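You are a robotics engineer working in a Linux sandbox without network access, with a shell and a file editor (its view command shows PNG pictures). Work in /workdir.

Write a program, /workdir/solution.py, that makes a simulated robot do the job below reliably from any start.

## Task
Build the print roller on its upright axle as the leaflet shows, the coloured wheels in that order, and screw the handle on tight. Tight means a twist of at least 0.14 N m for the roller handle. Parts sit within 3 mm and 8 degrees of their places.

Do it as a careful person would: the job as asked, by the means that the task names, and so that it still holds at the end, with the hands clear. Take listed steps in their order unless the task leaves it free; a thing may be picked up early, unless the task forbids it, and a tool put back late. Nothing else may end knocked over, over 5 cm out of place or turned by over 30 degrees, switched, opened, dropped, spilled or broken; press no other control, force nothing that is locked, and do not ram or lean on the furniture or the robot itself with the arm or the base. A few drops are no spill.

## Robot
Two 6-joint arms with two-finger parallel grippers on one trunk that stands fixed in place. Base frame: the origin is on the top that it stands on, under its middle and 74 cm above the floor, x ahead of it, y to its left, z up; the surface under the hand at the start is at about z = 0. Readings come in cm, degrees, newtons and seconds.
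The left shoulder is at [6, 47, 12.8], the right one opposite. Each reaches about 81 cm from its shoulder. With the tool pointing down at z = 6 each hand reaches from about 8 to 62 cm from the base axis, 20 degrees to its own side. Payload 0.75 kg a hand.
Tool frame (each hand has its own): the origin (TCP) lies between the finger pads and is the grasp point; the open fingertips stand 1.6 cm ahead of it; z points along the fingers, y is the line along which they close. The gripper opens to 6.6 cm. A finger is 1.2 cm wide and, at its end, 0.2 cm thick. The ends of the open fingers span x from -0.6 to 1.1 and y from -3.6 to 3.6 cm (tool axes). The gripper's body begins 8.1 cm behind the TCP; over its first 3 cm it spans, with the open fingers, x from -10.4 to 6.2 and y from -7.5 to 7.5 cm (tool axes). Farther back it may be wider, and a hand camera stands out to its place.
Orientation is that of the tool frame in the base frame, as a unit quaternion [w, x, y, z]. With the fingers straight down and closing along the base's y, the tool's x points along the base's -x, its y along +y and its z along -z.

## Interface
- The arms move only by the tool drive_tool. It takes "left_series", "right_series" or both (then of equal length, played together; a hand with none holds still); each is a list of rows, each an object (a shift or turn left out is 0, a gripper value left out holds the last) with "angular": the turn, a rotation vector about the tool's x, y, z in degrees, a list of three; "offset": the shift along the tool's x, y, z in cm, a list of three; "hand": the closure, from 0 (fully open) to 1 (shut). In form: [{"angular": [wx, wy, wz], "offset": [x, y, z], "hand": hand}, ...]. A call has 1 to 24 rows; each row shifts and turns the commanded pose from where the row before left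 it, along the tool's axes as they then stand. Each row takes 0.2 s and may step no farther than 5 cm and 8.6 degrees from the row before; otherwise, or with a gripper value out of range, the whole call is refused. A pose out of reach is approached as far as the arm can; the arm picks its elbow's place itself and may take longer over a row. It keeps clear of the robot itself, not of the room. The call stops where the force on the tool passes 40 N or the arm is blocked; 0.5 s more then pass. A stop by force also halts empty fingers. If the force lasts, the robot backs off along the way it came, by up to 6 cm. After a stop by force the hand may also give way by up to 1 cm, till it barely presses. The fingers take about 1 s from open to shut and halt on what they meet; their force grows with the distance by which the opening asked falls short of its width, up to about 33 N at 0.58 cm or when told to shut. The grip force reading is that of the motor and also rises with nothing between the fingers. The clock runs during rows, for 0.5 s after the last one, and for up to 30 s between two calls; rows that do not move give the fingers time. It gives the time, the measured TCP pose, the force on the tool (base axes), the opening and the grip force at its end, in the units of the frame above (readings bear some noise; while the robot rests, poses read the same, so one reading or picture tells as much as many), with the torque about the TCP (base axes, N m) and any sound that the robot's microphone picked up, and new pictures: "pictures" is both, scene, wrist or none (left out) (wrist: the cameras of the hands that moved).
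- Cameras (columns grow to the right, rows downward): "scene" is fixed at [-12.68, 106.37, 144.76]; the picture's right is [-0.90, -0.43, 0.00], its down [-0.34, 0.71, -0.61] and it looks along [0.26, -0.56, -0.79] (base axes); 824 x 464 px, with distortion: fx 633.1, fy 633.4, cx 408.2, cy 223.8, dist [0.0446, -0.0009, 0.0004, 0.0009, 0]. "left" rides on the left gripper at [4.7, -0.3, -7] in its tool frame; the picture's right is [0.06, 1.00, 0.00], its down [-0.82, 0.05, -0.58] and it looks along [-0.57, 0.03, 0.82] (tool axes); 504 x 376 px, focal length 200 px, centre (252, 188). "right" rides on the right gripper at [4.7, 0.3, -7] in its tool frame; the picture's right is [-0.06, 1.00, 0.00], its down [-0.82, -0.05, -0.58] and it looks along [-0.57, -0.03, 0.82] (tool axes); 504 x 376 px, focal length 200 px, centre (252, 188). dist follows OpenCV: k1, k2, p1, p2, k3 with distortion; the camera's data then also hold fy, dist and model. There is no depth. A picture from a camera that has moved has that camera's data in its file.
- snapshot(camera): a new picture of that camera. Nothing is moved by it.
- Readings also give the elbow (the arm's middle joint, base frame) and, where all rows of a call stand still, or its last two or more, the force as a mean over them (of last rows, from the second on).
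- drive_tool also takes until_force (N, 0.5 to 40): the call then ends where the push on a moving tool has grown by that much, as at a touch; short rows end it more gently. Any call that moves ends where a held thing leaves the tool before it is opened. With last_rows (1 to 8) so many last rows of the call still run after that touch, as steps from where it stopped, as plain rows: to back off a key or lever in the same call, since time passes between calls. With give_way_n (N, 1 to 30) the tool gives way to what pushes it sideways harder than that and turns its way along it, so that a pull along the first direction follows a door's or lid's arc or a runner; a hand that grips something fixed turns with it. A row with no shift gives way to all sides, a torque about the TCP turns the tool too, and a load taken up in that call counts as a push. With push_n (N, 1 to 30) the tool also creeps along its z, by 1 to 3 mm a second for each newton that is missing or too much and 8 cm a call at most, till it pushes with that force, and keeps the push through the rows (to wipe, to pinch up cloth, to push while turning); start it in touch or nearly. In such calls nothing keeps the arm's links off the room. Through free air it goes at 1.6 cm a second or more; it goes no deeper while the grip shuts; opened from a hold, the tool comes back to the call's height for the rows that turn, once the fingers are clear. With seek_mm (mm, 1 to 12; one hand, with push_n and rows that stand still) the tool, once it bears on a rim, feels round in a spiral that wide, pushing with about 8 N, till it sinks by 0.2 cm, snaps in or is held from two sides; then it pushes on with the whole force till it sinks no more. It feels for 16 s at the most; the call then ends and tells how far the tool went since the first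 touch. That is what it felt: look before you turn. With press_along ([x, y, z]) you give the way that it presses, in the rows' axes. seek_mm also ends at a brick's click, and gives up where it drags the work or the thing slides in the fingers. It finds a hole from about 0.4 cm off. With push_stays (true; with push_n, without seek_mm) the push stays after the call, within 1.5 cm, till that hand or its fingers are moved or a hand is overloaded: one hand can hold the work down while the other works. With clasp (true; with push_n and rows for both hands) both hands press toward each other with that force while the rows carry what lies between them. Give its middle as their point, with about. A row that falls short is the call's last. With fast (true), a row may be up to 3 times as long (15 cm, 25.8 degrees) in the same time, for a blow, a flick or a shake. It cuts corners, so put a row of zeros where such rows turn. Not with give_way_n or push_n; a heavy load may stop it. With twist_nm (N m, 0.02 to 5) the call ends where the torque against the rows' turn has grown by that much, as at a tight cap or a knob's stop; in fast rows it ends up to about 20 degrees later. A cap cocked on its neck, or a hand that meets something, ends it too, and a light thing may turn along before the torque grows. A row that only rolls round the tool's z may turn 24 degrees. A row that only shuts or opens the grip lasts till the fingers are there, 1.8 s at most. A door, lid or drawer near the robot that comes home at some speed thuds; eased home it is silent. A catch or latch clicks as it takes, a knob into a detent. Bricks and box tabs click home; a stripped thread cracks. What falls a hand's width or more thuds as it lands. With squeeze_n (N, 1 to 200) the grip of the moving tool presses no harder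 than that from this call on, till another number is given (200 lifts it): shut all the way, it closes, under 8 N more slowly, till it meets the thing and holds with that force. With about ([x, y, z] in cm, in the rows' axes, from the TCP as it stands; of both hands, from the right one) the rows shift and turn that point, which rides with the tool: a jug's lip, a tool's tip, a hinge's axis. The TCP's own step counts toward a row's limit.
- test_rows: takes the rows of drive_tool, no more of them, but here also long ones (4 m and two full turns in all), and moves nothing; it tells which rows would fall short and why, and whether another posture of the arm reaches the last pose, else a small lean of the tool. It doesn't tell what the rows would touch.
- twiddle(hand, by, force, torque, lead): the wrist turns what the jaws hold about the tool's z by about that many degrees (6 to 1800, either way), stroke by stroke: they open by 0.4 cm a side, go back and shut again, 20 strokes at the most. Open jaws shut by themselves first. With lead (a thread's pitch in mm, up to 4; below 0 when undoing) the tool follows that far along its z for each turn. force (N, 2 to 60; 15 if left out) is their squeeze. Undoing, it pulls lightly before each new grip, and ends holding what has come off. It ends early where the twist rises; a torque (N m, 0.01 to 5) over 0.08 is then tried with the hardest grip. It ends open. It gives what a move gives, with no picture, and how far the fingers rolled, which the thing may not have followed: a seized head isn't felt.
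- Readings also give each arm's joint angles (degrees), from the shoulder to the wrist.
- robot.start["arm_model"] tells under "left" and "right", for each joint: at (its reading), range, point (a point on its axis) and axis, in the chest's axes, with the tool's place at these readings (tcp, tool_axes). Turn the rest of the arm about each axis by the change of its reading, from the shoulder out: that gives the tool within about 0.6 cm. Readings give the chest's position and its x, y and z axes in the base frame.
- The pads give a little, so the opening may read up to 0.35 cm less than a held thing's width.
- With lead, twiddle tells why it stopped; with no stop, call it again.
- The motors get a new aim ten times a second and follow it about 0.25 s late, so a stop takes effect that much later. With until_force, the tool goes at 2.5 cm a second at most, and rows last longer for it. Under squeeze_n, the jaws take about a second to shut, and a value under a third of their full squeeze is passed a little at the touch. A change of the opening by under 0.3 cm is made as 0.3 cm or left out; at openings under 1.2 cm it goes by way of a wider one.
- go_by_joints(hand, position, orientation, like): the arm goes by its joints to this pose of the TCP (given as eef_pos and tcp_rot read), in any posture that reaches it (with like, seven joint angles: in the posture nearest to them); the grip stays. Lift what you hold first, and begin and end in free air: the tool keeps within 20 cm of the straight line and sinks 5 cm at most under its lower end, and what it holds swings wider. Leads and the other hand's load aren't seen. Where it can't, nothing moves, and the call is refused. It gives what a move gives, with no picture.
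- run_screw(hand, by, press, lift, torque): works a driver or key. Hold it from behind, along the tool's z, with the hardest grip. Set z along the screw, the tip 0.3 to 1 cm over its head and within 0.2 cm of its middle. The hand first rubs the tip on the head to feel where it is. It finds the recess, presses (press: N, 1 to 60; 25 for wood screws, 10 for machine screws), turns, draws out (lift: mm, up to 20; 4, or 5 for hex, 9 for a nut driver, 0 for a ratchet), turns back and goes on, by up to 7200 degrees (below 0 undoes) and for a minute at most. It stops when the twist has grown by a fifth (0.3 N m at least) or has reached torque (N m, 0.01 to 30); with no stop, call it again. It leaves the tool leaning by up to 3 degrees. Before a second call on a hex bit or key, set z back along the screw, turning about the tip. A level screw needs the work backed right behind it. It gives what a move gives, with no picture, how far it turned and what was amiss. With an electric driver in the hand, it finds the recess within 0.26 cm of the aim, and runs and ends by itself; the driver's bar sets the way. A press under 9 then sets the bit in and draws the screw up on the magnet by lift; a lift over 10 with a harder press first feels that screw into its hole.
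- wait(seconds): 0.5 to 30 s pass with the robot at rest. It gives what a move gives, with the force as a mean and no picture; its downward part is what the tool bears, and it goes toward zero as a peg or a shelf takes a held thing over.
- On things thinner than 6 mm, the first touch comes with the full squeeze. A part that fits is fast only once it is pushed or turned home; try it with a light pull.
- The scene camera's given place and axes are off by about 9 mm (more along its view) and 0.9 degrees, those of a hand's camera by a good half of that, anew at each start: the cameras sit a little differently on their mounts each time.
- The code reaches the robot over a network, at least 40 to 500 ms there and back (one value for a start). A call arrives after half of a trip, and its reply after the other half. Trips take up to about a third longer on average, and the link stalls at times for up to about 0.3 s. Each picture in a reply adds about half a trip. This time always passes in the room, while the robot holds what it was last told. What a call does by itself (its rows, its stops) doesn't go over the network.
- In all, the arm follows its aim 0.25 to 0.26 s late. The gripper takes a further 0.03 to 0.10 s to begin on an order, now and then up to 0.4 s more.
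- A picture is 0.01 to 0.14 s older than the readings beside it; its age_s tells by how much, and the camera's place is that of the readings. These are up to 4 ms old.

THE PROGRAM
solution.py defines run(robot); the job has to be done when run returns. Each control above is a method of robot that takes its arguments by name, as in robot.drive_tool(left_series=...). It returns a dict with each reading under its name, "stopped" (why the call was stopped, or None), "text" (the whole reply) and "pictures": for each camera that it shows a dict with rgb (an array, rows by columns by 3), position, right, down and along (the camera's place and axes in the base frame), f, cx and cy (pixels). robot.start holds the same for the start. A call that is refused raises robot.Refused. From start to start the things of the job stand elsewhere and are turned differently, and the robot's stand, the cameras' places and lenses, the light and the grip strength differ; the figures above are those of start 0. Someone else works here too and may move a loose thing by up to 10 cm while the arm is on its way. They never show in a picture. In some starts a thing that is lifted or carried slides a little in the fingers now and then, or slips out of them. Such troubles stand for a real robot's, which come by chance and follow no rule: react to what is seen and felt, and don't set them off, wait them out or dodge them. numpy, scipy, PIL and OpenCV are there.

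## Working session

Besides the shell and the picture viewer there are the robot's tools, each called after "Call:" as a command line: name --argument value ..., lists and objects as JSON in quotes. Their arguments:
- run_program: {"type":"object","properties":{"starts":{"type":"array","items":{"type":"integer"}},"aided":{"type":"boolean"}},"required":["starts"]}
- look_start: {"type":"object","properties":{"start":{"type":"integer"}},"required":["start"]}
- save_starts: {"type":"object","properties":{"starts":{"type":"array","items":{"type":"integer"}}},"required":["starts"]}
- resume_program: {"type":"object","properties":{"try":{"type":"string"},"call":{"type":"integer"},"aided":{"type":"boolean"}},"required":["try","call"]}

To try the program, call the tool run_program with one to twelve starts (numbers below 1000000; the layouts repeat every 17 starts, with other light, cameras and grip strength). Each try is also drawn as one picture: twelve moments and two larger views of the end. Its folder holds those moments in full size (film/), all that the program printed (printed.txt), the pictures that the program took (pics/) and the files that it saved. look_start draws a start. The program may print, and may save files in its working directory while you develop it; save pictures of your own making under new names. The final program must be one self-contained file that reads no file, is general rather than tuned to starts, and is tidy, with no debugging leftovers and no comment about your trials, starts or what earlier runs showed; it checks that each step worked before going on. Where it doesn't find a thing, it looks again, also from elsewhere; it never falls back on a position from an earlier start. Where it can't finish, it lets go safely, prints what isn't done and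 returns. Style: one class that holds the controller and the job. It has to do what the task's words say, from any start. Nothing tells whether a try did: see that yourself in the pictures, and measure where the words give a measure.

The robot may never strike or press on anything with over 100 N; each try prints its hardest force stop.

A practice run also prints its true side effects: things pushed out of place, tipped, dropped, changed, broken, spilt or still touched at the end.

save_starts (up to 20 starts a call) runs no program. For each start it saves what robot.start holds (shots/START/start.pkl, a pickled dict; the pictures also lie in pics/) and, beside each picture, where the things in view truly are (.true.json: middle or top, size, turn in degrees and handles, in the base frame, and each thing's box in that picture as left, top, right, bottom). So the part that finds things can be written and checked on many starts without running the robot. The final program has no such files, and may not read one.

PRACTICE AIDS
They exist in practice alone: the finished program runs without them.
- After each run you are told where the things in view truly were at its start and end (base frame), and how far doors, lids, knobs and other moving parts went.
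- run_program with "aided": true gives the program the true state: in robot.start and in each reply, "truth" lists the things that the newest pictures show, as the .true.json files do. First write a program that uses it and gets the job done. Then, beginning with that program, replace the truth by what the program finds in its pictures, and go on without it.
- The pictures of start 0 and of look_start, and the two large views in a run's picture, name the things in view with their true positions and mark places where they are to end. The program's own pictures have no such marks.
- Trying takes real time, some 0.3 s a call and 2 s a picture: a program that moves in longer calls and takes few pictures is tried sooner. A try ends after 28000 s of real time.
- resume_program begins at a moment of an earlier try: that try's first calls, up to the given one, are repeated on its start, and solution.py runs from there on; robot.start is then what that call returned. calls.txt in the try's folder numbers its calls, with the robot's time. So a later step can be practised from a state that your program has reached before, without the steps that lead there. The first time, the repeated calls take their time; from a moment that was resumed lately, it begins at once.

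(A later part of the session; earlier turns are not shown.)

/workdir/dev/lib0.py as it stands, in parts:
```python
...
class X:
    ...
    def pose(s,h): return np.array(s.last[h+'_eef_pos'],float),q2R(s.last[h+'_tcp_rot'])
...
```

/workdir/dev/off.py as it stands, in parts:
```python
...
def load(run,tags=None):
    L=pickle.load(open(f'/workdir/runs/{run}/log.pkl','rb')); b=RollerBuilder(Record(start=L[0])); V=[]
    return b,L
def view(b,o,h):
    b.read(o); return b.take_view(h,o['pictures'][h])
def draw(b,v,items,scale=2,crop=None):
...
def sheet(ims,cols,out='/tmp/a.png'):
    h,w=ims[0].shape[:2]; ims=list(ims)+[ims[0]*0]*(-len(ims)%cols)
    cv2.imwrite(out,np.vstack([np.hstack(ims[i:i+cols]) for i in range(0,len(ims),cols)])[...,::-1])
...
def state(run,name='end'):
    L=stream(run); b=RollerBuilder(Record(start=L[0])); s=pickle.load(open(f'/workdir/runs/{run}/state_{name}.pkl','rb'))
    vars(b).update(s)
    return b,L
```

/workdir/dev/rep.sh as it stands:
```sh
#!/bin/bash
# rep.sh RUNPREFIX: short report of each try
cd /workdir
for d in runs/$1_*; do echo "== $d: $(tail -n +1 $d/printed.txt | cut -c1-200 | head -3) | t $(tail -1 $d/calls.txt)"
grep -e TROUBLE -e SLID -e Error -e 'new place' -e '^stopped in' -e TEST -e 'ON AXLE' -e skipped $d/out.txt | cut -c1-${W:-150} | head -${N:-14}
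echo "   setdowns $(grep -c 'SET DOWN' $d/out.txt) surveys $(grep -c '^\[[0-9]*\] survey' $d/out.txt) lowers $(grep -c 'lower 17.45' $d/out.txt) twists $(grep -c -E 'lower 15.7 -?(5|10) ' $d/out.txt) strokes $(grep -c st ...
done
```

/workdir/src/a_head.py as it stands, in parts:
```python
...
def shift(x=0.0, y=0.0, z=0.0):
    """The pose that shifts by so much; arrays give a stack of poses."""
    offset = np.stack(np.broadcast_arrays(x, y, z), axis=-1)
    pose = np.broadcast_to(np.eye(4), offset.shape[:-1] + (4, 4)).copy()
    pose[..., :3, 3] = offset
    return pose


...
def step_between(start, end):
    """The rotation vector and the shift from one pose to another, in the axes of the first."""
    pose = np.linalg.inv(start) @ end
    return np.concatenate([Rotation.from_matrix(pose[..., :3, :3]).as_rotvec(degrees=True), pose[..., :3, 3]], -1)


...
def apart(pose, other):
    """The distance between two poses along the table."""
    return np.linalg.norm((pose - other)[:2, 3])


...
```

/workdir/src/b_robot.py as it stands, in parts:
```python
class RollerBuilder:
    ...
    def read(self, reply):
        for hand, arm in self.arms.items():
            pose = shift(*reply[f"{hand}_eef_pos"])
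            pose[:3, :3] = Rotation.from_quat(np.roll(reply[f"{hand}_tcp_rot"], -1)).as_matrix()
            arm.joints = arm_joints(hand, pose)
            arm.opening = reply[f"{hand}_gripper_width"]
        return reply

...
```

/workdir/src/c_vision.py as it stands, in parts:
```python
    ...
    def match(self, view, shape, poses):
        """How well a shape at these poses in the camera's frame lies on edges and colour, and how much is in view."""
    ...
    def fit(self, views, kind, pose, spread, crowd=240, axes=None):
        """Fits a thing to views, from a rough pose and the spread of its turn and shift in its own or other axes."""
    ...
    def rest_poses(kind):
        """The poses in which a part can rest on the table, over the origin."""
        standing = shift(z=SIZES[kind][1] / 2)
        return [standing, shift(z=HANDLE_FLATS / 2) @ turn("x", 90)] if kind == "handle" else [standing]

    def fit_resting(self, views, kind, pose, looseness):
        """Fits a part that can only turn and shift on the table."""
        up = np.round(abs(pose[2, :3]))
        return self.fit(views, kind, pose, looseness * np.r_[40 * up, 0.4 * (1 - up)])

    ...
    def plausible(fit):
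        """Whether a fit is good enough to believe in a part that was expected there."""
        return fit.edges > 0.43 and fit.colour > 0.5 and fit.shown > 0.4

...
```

```bash
cd /workdir; dev/rep.sh 024; grep -v -e follow -e nudge runs/024_start45/out.txt | cut -c1-220 | tail -60; python3 - <<'E'
import pickle,glob
s=pickle.load(open(glob.glob('/workdir/shots/*/start.pkl')[0],'rb'))
for h in ('left','right'): print(s['arm_model'][h])
E
```

```text
== runs/024_start11: The roller is built and its handle is tight. | t 361 803.4 s drive_tool
   setdowns 3 surveys 1 lowers 9 twists 3 strokes 5 [361] cpu 33.01
== runs/024_start21: The roller is built and its handle is tight. | t 374 818.2 s drive_tool
[87] TROUBLE the spacer is not where it was
[91] new place spacer [44.42  4.18  0.45] 0.85 0.94
[132]   again 0.64 0.94 1.0 change [-0.02  0.81 -4.58 -0.05 -0.01  0.09] SLID
[270]   wide 0.69 0.95 1.0 [-8.61  0.24  1.11  0.01 -0.67 -0.55] SLID
[270] TROUBLE the handle has moved in the fingers
[287] new place handle [40.75  4.87  2.75] 0.64 0.95
[287] TROUBLE the handle is not where it was
   setdowns 3 surveys 1 lowers 9 twists 2 strokes 5 [374] cpu 37.09
== runs/024_start28: The roller is built and its handle is tight. | t 454 932.6 s drive_tool
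[57] TROUBLE the yellow wheel is not where it was
[61] new place yellow wheel [17.29  8.97  0.8 ] 0.8 0.93
[118] TROUBLE the yellow wheel is not seen on the stack
[124] ON AXLE yellow wheel 0.61 0.82 1.0 [ 0.    0.   -8.58 -0.02 -0.05  0.18]
[188] TROUBLE the left arm cannot go straight there
[196] ON AXLE spacer 0.62 0.72 1.0 [ 0.    0.   -4.92  0.02 -0.07  0.1 ]
[251] TROUBLE the spacer is not seen on the stack
[258] ON AXLE spacer 0.64 0.71 1.0 [ 0.    0.   -2.21  0.09 -0.11  0.22]
[293] TROUBLE the end disc is not where it was
[297] new place end disc [ 34.57 -29.79   0.45] 0.66 0.94
   setdowns 3 surveys 1 lowers 16 twists 4 strokes 5 [454] cpu 41.64
== runs/024_start45: Not finished, as there is no way to take the spacer. Parts not on the axle: purple wheel, spacer, end disc, handle. The handle is not screwed home. | t 228 577.7 s drive_tool
stopped in row 7 (left hand): the held thing left the tool; the commanded pose is now the measured one
[124] TROUBLE the left arm was stopped
[129] ON AXLE spacer 0.62 0.73 1.0 [ 0.    0.    3.44 -0.04  0.09 -0.07]
[161] TROUBLE the fingers missed the spacer
[166] new place spacer [ 3.14 13.86  0.45] 0.84 0.94
[171] TROUBLE the fingers missed the spacer
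[176] new place spacer [ 1.81 13.79  0.45] 0.84 0.94
[182] TROUBLE the fingers missed the spacer
[187] new place spacer [ 0.19 13.72  0.45] 0.85 0.94
[192] TROUBLE the fingers missed the spacer
[197] new place spacer [-1.   13.61  0.45] 0.84 0.94
[197] TROUBLE there is no way to take the spacer
[200] new place spacer [-0.85 13.51  0.45] 0.84 0.94
[200] TROUBLE there is no way to take the spacer
   setdowns 0 surveys 1 lowers 4 twists 0 strokes 0 [228] cpu 26.83
stopped in row 7 (left hand): the held thing left the tool; the commanded pose is now the measured one
[124] TROUBLE the left arm was stopped
[129] ON AXLE spacer 0.62 0.73 1.0 [ 0.    0.    3.44 -0.04  0.09 -0.07]
[133] TAKE red wheel [ 35.63 -18.1    0.8 ] right cost 0.01 joints [ 43.89  20.03 104.52   0.5   51.75  -6.08] pitch -4.0
[134] confirm red wheel 0.74 0.94 1.0 moved [0.   0.   3.96 0.14 0.13 0.  ]
[135] confirm red wheel 0.69 0.94 1.0 moved [ 0.    0.    5.25 -0.01  0.01  0.  ]
[137] gripped 5.14 [-0.12 -0.07  0.08]
[138] load 0.67 0.94 1.0 change [ 0.34 -0.24 -2.06 -0.04 -0.    0.06]
[138] mounting 0.01 -3.3 [0.18 0.02 1.04]
[141] load 0.67 0.94 1.0 change [-0.05 -0.19  1.11  0.   -0.01  0.03]
[142] lower 18.9 0.0 [ 0.01 -0.14  0.02]
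[147] load 0.67 0.94 1.0 change [-0.23  0.24 -0.68 -0.01 -0.01  0.01]
[148] lower 17.45 0.0 [-0.01 -0.09 -0.02]
[149] lower 15.7 0 [-0.01 -0.13 -0.11]
[150] lower 12.2 0 [ 0.01 -0.03  0.01]
[152] SEATED red wheel 0.6 0.75 1.0 [ 0.    0.   -0.    0.05 -0.02  0.  ]
[156] TAKE spacer [ 4.89 13.88  0.45] left cost 1.63 joints [-71.3   16.17 123.39 -42.15  57.74 134.53] pitch -40.0
[158] confirm spacer 0.78 0.94 1.0 moved [ 0.    0.   -7.53  0.04 -0.2   0.  ]
[159] confirm spacer 0.66 0.94 1.0 moved [ 0.    0.   -1.92  0.28 -0.08  0.  ]
[161] gripped 0.0 [ 0.   -0.02  0.08]
[161] TROUBLE the fingers missed the spacer
[166] new place spacer [ 3.14 13.86  0.45] 0.84 0.94
[167] TAKE spacer [ 3.14 13.86  0.45] left cost 2.01 joints [-74.69  17.4  121.27 -40.44  59.66 135.36] pitch -40.0
[168] confirm spacer 0.76 0.94 1.0 moved [ 0.    0.   -0.11  0.1  -0.28  0.  ]
[169] confirm spacer 0.69 0.94 1.0 moved [ 0.    0.   -1.74  0.3  -0.02  0.  ]
[171] gripped 0.0 [ 0.13 -0.06  0.14]
[171] TROUBLE the fingers missed the spacer
[176] new place spacer [ 1.81 13.79  0.45] 0.84 0.94
[177] TAKE spacer [ 1.81 13.79  0.45] left cost 2.51 joints [-72.41  19.48 124.48 -51.31  61.19 141.44] pitch -49.0
[178] confirm spacer 0.74 0.94 0.93 moved [ 0.    0.   -4.11  0.17 -0.24  0.  ]
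[179] confirm spacer 0.61 0.94 1.0 moved [ 0.    0.   -0.16  0.46 -0.09  0.  ]
[182] gripped 0.0 [-0.02  0.12 -0.23]
[182] TROUBLE the fingers missed the spacer
[187] new place spacer [ 0.19 13.72  0.45] 0.85 0.94
[188] TAKE spacer [ 0.19 13.72  0.45] left cost 3.2 joints [-74.81  17.18 128.79 -57.4   56.27 140.64] pitch -49.0
[189] confirm spacer 0.75 0.94 0.9 moved [ 0.    0.   -5.45  0.23 -0.18  0.  ]
[190] confirm spacer 0.64 0.94 1.0 moved [ 0.    0.   -8.98  0.49 -0.    0.  ]
[192] gripped 0.0 [ 0.08 -0.05  0.06]
[192] TROUBLE the fingers missed the spacer
[197] new place spacer [-1.   13.61  0.45] 0.84 0.94
[197] TROUBLE there is no way to take the spacer
[200] new place spacer [-0.85 13.51  0.45] 0.84 0.94
[200] TROUBLE there is no way to take the spacer
[203] new place spacer [-0.89 13.41  0.45] 0.85 0.94
[203] TROUBLE there is no way to take the spacer
[206] new place spacer [-0.88 13.43  0.45] 0.84 0.94
[206] TROUBLE there is no way to take the spacer
[209] new place spacer [-0.85 13.41  0.45] 0.85 0.94
[209] TROUBLE there is no way to take the spacer
[212] new place spacer [-0.87 13.38  0.45] 0.84 0.94
[212] TROUBLE there is no way to take the spacer
[215] new place spacer [-0.9  13.37  0.45] 0.84 0.94
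[215] TROUBLE there is no way to take the spacer
[218] new place spacer [-0.8  13.47  0.45] 0.84 0.94
[218] TROUBLE there is no way to take the spacer
[221] new place spacer [-0.88 13.43  0.45] 0.84 0.94
[221] TROUBLE there is no way to take the spacer
[224] new place spacer [-0.92 13.48  0.45] 0.85 0.94
[224] TROUBLE there is no way to take the spacer
[228] cpu 26.83
{'at': [38.37, -1.38, 0.0, 82.88, 0.04, 99.13, 38.26], 'range': [[-175.0, 175.0], [-104.0, 70.0], [0.0, 0.0], [2.0, 178.0], [-175.0, 175.0], [-105.0, 126.0], [-175.0, 175.0]], 'point': [[6.0, 47.0, -4.8], [6.0, 47.0, 0.0], [6.0, 47.0, 0.0], [10.1, 43.75, 30.14], [25.61, 31.47, 33.09], [33.36, 25.33, 34.57], [33.27, 25.4, 24.1]], 'axis': [[0.0, 0.0, -1.0], [0.6208, 0.784, 0.0], [0.0, 0.0, 0.0], [0.6208, 0.784, 0.0], [-0.7754, 0.614, -0.1478], [0.6209, 0.7839, -0.0006], [0.009, -0.0063, 0.9999]], 'slides': [False, False, False, False, False, False, False], 'tcp': [33.19, 25.46, 14.6], 'tool_axes': [[-1.0, 0.0013, 0.0082], [0.0013, 1.0, 0.0063], [-0.0082, 0.0063, -0.9999]]}
{'at': [61.4, 27.0, 0.0, 42.79, 0.04, 111.01, 61.25], 'range': [[-175.0, 175.0], [-104.0, 70.0], [0.0, 0.0], [2.0, 178.0], [-175.0, 175.0], [-105.0, 126.0], [-175.0, 175.0]], 'point': [[6.0, -47.0, -4.8], [6.0, -47.0, 0.0], [6.0, -47.0, 0.0], [15.06, -30.38, 24.03], [24.04, -13.91, 30.94], [28.54, -5.67, 34.4], [28.46, -5.79, 23.92]], 'axis': [[0.0, 0.0, 1.0], [-0.878, 0.4787, 0.0], [0.0, 0.0, 0.0], [-0.878, 0.4787, 0.0], [0.4492, 0.8239, 0.3455], [-0.8781, 0.4785, 0.0006], [-0.0072, -0.0118, -0.9999]], 'slides': [False, False, False, False, False, False, False], 'tcp': [28.4, -5.9, 14.42], 'tool_axes': [[-1.0, -0.0021, 0.0064], [-0.0021, 0.9999, -0.0118], [-0.0064, -0.0118, -0.9999]]}
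```

View /workdir/runs/024_start45/film.png

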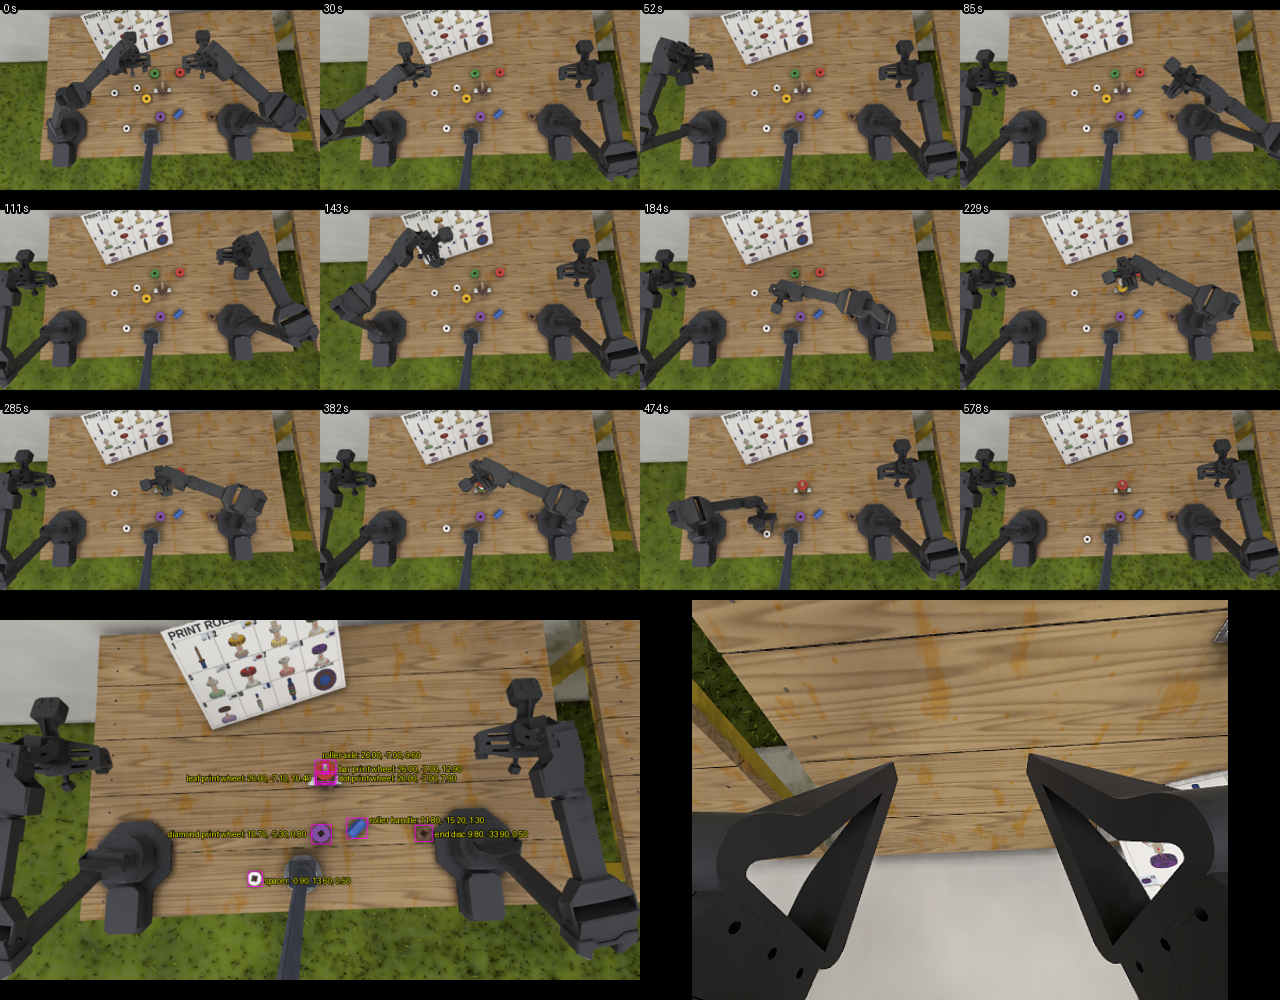

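```bash
cd /workdir; grep -v -e follow -e nudge runs/024_start45/out.txt | cut -c1-250 | sed -n '1,4p;18,34p'; cat > /tmp/a.py <<'E'
import sys,glob,re; sys.path.insert(0,'/workdir/dev')
from off import *
b,L=state('024_start45')
print(b.arms['left'].errors)
ims=[]
for n,p in ((158,(4.89,13.88)),(159,(4.89,13.88)),(168,(3.14,13.86)),(169,(3.14,13.86)),(178,(1.81,13.79)),(179,(1.81,13.79))):
    o=[x for x in L[1:] if x['n']==n][0]
    v=view(b,o,'left')
    f=b.fit_resting([v],'spacer',shift(*p,.45),1.0)
    g=b.fit([v],'spacer',f.pose,(0,0,5,.3,.3,.5),600)
    h=b.fit([v],'spacer',g.pose,(3,3,5,.1,.1,.1),600)
    print(n,f.pose[:3,3],round(f.edges,2),g.pose[:3,3],round(g.edges,2),step_between(g.pose,h.pose),round(h.edges,2))
    ims.append(draw(b,v,[('spacer',f.pose)],3,420))
sheet(ims,3)
E
python3 /tmp/a.py
```

```text
[36] survey 9 48 [ 0.92 -0.25 -0.1  -3.84  2.94 -1.5  -0.04  0.43 -0.04 -0.   -0.32 -0.04  0.8   0.29 -0.11] [-0.28  0.07 -0.15 -0.09 -0.25  0.69  0.41 -0.42  0.28  0.29 -0.03 -1.08 -0.8  -0.29  0.03]
[36] axle [25.58 -7.55] 0.5 0.77 leaflet [48.48  4.91] 0.64 0.92 [1.86 0.   0.   0.   0.   1.75 0.   0.   0.   0.   2.36 0.   0.   0.   0.   1.93]
[51] shaft 5 0.46 [25.53 -7.38] 3.98 1.76
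[55] TAKE yellow wheel [20.91  2.05  0.8 ] right cost 0.49 joints [ 71.18  38.48  72.25   4.35  69.18 -87.24] pitch -4.0
[73] confirm spacer 0.83 0.94 1.0 moved [ 0.    0.   -0.75 -0.04  0.04  0.  ]
[74] confirm spacer 0.81 0.94 1.0 moved [ 0.    0.    1.66 -0.01  0.06  0.  ]
[76] gripped 3.66 [0.01 0.09 0.15]
[77] load 0.69 0.94 1.0 change [-0.11 -0.01  0.19 -0.02  0.02  0.  ]
[77] mounting 0.1 -13.24 [0.36 0.01 1.49]
[79] load 0.71 0.94 1.0 change [-0.12  0.09  2.07  0.02 -0.07 -0.16]
[80] lower 18.9 0.0 [ 0.27 -0.08  0.15]
[83] load 0.72 0.94 1.0 change [-0.22  0.05 -0.6  -0.01  0.01 -0.03]
[84] lower 17.45 0.0 [-0.04 -0.04  0.16]
[85] lower 15.7 0 [-0.03  0.    0.23]
[86] lower 8.8 0 [-0.04  0.03  0.11]
[88] SEATED spacer 0.61 0.71 1.0 [ 0.    0.   -0.   -0.02 -0.07  0.  ]
[89] TAKE green wheel [35.69 -3.45  0.8 ] right cost 0.01 joints [  54.13   42.67   64.45    4.11   74.06 -105.06] pitch -4.0
[90] confirm green wheel 0.68 0.94 1.0 moved [ 0.    0.    2.35 -0.16  0.08  0.  ]
[91] confirm green wheel 0.64 0.94 1.0 moved [ 0.    0.    0.96 -0.08  0.05  0.  ]
[93] gripped 5.13 [-0.03  0.1   0.12]
[94] load 0.65 0.94 1.0 change [0.22 0.22 1.92 0.08 0.02 0.03]
[ 1.16 -0.18  0.03 -3.88  2.87 -1.4  -0.05  0.38 -0.05 -0.01 -0.3  -0.02  0.82  0.19 -0.08]
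158 [ 4.95 13.74  0.45] 0.77 [ 4.77 13.7   0.23] 0.79 [-0.61 -1.43  1.27 -0.01 -0.01 -0.01] 0.8
159 [ 5.29 13.77  0.45] 0.66 [ 4.69 13.72  0.18] 0.78 [ 0.12 -1.23  0.44  0.    0.   -0.02] 0.78
168 [ 3.37 13.62  0.45] 0.76 [ 3.1  13.58  0.18] 0.79 [-0.85 -1.17  0.85  0.   -0.01  0.  ] 0.8
169 [ 3.61 13.64  0.45] 0.7 [ 3.05 13.58  0.17] 0.77 [-0.1  -1.38 -1.19  0.01  0.   -0.02] 0.78
178 [ 2.05 13.6   0.45] 0.74 [ 1.92 13.59  0.33] 0.75 [-0.42 -2.22  0.73 -0.07 -0.   -0.02] 0.76
179 [ 2.59 13.66  0.45] 0.62 [ 1.73 13.54  0.16] 0.76 [-0.04 -1.01  0.24 -0.01 -0.   -0.01] 0.77
```

View /tmp/a.png

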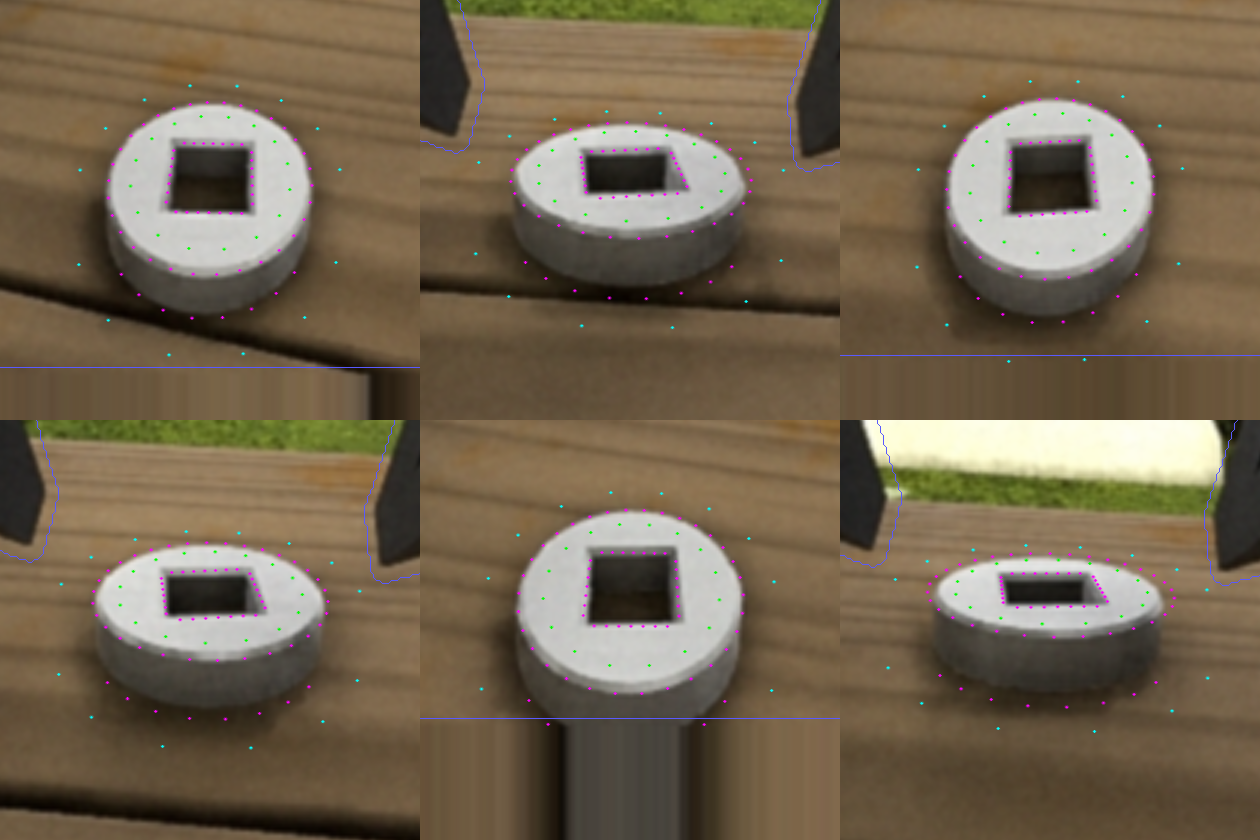

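```bash
cd /workdir; cat > /tmp/a.py <<'E'
import sys,glob,re; sys.path.insert(0,'/workdir/dev')
from off import *
res=[]
for d in sorted(glob.glob('runs/022_*')+glob.glob('runs/024_*'))[int(sys.argv[1])::2]:
    b,L=state(d[5:]); byn={x['n']:x for x in L[1:]}
    txt=open(d+'/out.txt').read().split('\n'); k=0
    for l in txt:
        m=re.match(r'\[(\d+)\] TAKE ([a-z ]+) \[ *([-\d.]+) +([-\d.]+) +([-\d.]+) *\] (\w+) .*pitch ([-\d.]+)',l)
        if m: kind=m[2]; p=np.array([m[3],m[4],m[5]],float); hand=m[6]; pitch=float(m[7]); k=0; prev=None
        m=re.match(r'\[(\d+)\] confirm',l)
        if m and k<2 and 'kind' in dir() and kind in l:
            k+=1
            o=byn[int(m[1])]
            if hand not in o['pictures']: continue
            v=view(b,o,hand)
            if prev is None:
                rest=[r for r in b.rest_poses(kind) if abs(r[2,3]-p[2])<.1]
                if not rest: k=9; continue
                f=b.fit_resting([v],kind,shift(*p[:2])@rest[0],1.1); f=b.fit_resting([v],kind,f.pose,.3); prev=f.pose
                if not b.plausible(f): k=9
            else:
                f=b.fit_resting([v],kind,prev,.4)
                up = np.round(abs(f.pose[2, :3]))
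                g=b.fit([v],kind,f.pose,np.r_[3*up,.25*(1-up)+.2*up],600)
                res.append((d[5:],kind,pitch,f.edges,g.edges,*(g.pose-f.pose)[:3,3],apart(f.pose,prev),apart(g.pose,prev)))
    del L,byn
pickle.dump(res,open('/tmp/res%s.pkl'%sys.argv[1],'wb'))
E
(python3 /tmp/a.py 0 & python3 /tmp/a.py 1; wait); python3 - <<'E'
import pickle,numpy as np
np.set_printoptions(precision=2,suppress=True,linewidth=190)
R=pickle.load(open('/tmp/res0.pkl','rb'))+pickle.load(open('/tmp/res1.pkl','rb'))
for k in ('wheel','spacer','end','handle'):
  for lo,hi in ((-60,-35),(-35,-18),(-18,0),(0,60)):
    A=np.array([r[3:] for r in R if k in r[1] and lo<=r[2]<hi])
    if len(A): print(k,lo,hi,len(A),'edges',A[:,:2].mean(0),'dz mean %.2f sd %.2f'%(A[:,4].mean(),A[:,4].std()),'range',A[:,4].min().round(2),A[:,4].max().round(2),'dxy',np.hypot(A[:,2],A[:,3]).mean().round(2),'apart',A[:,5:].mean(0))
for r in R:
    if abs(r[7])>.2: print(r[:3],np.array(r[3:]))
E
```

```text
wheel -35 -18 27 edges [0.67 0.69] dz mean 0.06 sd 0.08 range -0.11 0.29 dxy 0.07 apart [0.04 0.07]
wheel -18 0 37 edges [0.71 0.71] dz mean 0.09 sd 0.05 range -0.0 0.21 dxy 0.05 apart [0.03 0.06]
spacer -60 -35 7 edges [0.69 0.76] dz mean -0.21 sd 0.05 range -0.27 -0.12 dxy 0.45 apart [0.27 0.19]
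spacer -35 -18 9 edges [0.77 0.77] dz mean -0.01 sd 0.05 range -0.08 0.08 dxy 0.04 apart [0.04 0.05]
spacer -18 0 39 edges [0.75 0.76] dz mean 0.08 sd 0.07 range -0.12 0.2 dxy 0.05 apart [0.04 0.08]
end -35 -18 7 edges [0.56 0.57] dz mean -0.05 sd 0.05 range -0.12 0.0 dxy 0.05 apart [0.05 0.06]
end -18 0 9 edges [0.49 0.49] dz mean 0.05 sd 0.07 range -0.04 0.15 dxy 0.03 apart [0.04 0.06]
end 0 60 2 edges [0.48 0.48] dz mean 0.07 sd 0.01 range 0.06 0.08 dxy 0.03 apart [0.05 0.06]
handle -60 -35 8 edges [0.58 0.59] dz mean 0.04 sd 0.04 range -0.04 0.11 dxy 0.06 apart [0.04 0.07]
handle -35 -18 4 edges [0.62 0.63] dz mean 0.04 sd 0.04 range -0.01 0.09 dxy 0.02 apart [0.03 0.03]
handle -18 0 3 edges [0.6 0.6] dz mean -0.02 sd 0.02 range -0.03 0.0 dxy 0.01 apart [0.02 0.02]
handle 0 60 26 edges [0.69 0.7 ] dz mean 0.01 sd 0.05 range -0.1 0.15 dxy 0.01 apart [0.03 0.03]
('022_start11', 'green wheel', -4.0) [ 0.64  0.68 -0.05 -0.11  0.21  0.03  0.13]
('022_start20', 'spacer', -4.0) [0.78 0.81 0.05 0.05 0.2  0.04 0.09]
('024_start28', 'spacer', -40.0) [ 0.71  0.74 -0.41 -0.12 -0.21  0.17  0.27]
('022_start19', 'yellow wheel', -31.0) [0.52 0.68 0.31 0.09 0.29 0.16 0.19]
('024_start45', 'spacer', -40.0) [ 0.66  0.77 -0.54 -0.05 -0.26  0.3   0.25]
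('024_start45', 'spacer', -40.0) [ 0.7   0.77 -0.52 -0.05 -0.25  0.29  0.23]
('024_start45', 'spacer', -49.0) [ 0.62  0.75 -0.81 -0.12 -0.27  0.54  0.28]
```

```bash
cd /workdir; grep -v -e follow -e nudge runs/024_start21/out.txt | cut -c1-200 | grep -A32 -m1 'TAKE handle'; ls runs/024_start21/ | tail -32 | tr '\n' ' '
```

```text
[242] TAKE handle [20.22 -3.84  1.28] right cost 4.36 joints [ 69.73  17.79 111.74  10.43  27.21 -19.79] pitch -24.0
[243] confirm handle 0.59 0.95 1.0 moved [ 0.    0.44 -0.   -0.02  0.   -0.01]
[244] confirm handle 0.57 0.95 1.0 moved [ 0.    0.62 -0.   -0.03  0.   -0.02]
[249] gripped 2.84 [-0.09  0.05  0.11]
[250] load 0.63 0.89 1.0 change [0.43 0.13 0.18 0.01 0.12 0.1 ]
[250] mounting inf -114.44 [0.75 0.01 0.51]
[251] SET DOWN handle [ 29.55 -15.71   1.28] joints [ 63.12  13.51 118.84 -33.7   41.28  87.53] pitch -24.44
[252] load 0.64 0.95 1.0 change [ 0.27 -0.11  0.13 -0.   -0.01 -0.01]
[253] load 0.58 0.95 1.0 change [ 0.03  0.03 -0.3  -0.    0.01 -0.02]
[258] confirm handle 0.62 0.95 1.0 moved [0.   0.41 0.   0.05 0.   0.09]
[258] bore -1.0 17.88 49.03 0.36
[259] TAKE handle [ 29.65 -15.66   1.28] right cost 1.98 joints [  38.61   41.88   79.07   27.65   98.06 -147.81] pitch -47.0
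[261] confirm handle 0.53 0.94 0.72 moved [ 0.   -0.43  0.    0.01  0.   -0.06]
[262] confirm handle 0.53 0.95 1.0 moved [ 0.   -0.42 -0.    0.    0.    0.  ]
[264] gripped 2.84 [ 0.02 -0.06 -0.17]
[265] load 0.66 0.89 1.0 change [ 0.05 -0.14  0.28 -0.    0.02  0.01]
[265] mounting inf 43.02 [-0.29  0.    1.01]
[266] SET DOWN handle [41.56 11.45  2.75] joints [ 51.25  53.48  50.81  36.41  45.36 122.66] pitch 43.02
[269] load 0.65 0.89 1.0 change [-0.18  0.25 -0.81 -0.01  0.01  0.05]
[270] load 0.58 0.89 1.0 change [ 0.1  -0.48  1.32  0.02  0.01  0.04]
[270]   wide 0.69 0.95 1.0 [-8.61  0.24  1.11  0.01 -0.67 -0.55] SLID
[270] TROUBLE the handle has moved in the fingers
[272] mounting inf 34.23 [-0.15  0.01  1.82]
[273] SET DOWN handle [41.69  5.21  2.75] joints [  61.31   41.65   68.32  -25.49   42.96 -133.12] pitch 34.23
[277] load 0.63 0.95 1.0 change [ 0.43 -0.1  -0.66  0.01  0.02 -0.03]
[278] load 0.62 0.95 1.0 change [-0.49 -0.2   0.46  0.   -0.02  0.  ]
[287] confirm handle 0.38 0.85 1.0 moved [ 0.    0.   12.63  0.02  0.54  0.  ]
[287] new place handle [40.75  4.87  2.75] 0.64 0.95
[287] TROUBLE the handle is not where it was
[290] confirm handle 0.67 0.95 1.0 moved [0.   0.   0.59 0.   0.02 0.  ]
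[290] bore 1.0 107.75 107.05 1.01
[291] TAKE handle [40.75  4.88  2.75] left cost 0.03 joints [-50.25  45.07  58.51  -0.35  76.49  77.9 ] pitch 0.0
[292] confirm handle 0.66 0.95 1.0 moved [ 0.    0.   -0.59 -0.05 -0.02  0.  ]
v048_load.jpg v049_load.jpg v050_seated.jpg v051_centre.jpg v052_centre.jpg v053_pre.jpg v054_pre.jpg v055_pre.jpg v056_load.jpg v057_load.jpg v058_load.jpg v059_pre.jpg v060_pre.jpg v061_pre.jpg v062_load.jpg v063_load.jpg v064_load.jpg v065_load.jpg v066_load.jpg v067_pre.jpg v068_pre.jpg v069_pre.jpg v070_pre.jpg v071_load.jpg v072_load.jpg v073_load.jpg v074_handle.jpg v075_handle.jpg v076_handle.jpg v077_handle.jpg v078_handle.jpg v079_handle.jpg 
```

```bash
cd /workdir; cat > /tmp/a.py <<'E'
import sys,glob,re; sys.path.insert(0,'/workdir/dev')
from off import *
ims=[]
for n in (62,63,64):
    im=cv2.imread('runs/024_start21/v%03d_load.jpg'%n)[::-1,::-1]
    ims.append(cv2.resize(im[200:560,330:690],None,fx=1.2,fy=1.2)[...,::-1])
b,L=state('024_start21'); byn={x['n']:x for x in L[1:]}
for n in (265,269,270):
    im=cv2.resize(byn[n]['pictures']['right']['rgb'],None,fx=2,fy=2,interpolation=cv2.INTER_CUBIC)[::-1,::-1]
    ims.append(cv2.resize(np.uint8(np.clip(im[200:560,330:690]*1.5,0,255)),None,fx=1.2,fy=1.2))
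sheet(ims,3)
E
python3 /tmp/a.py
```

```text
(no output)
```

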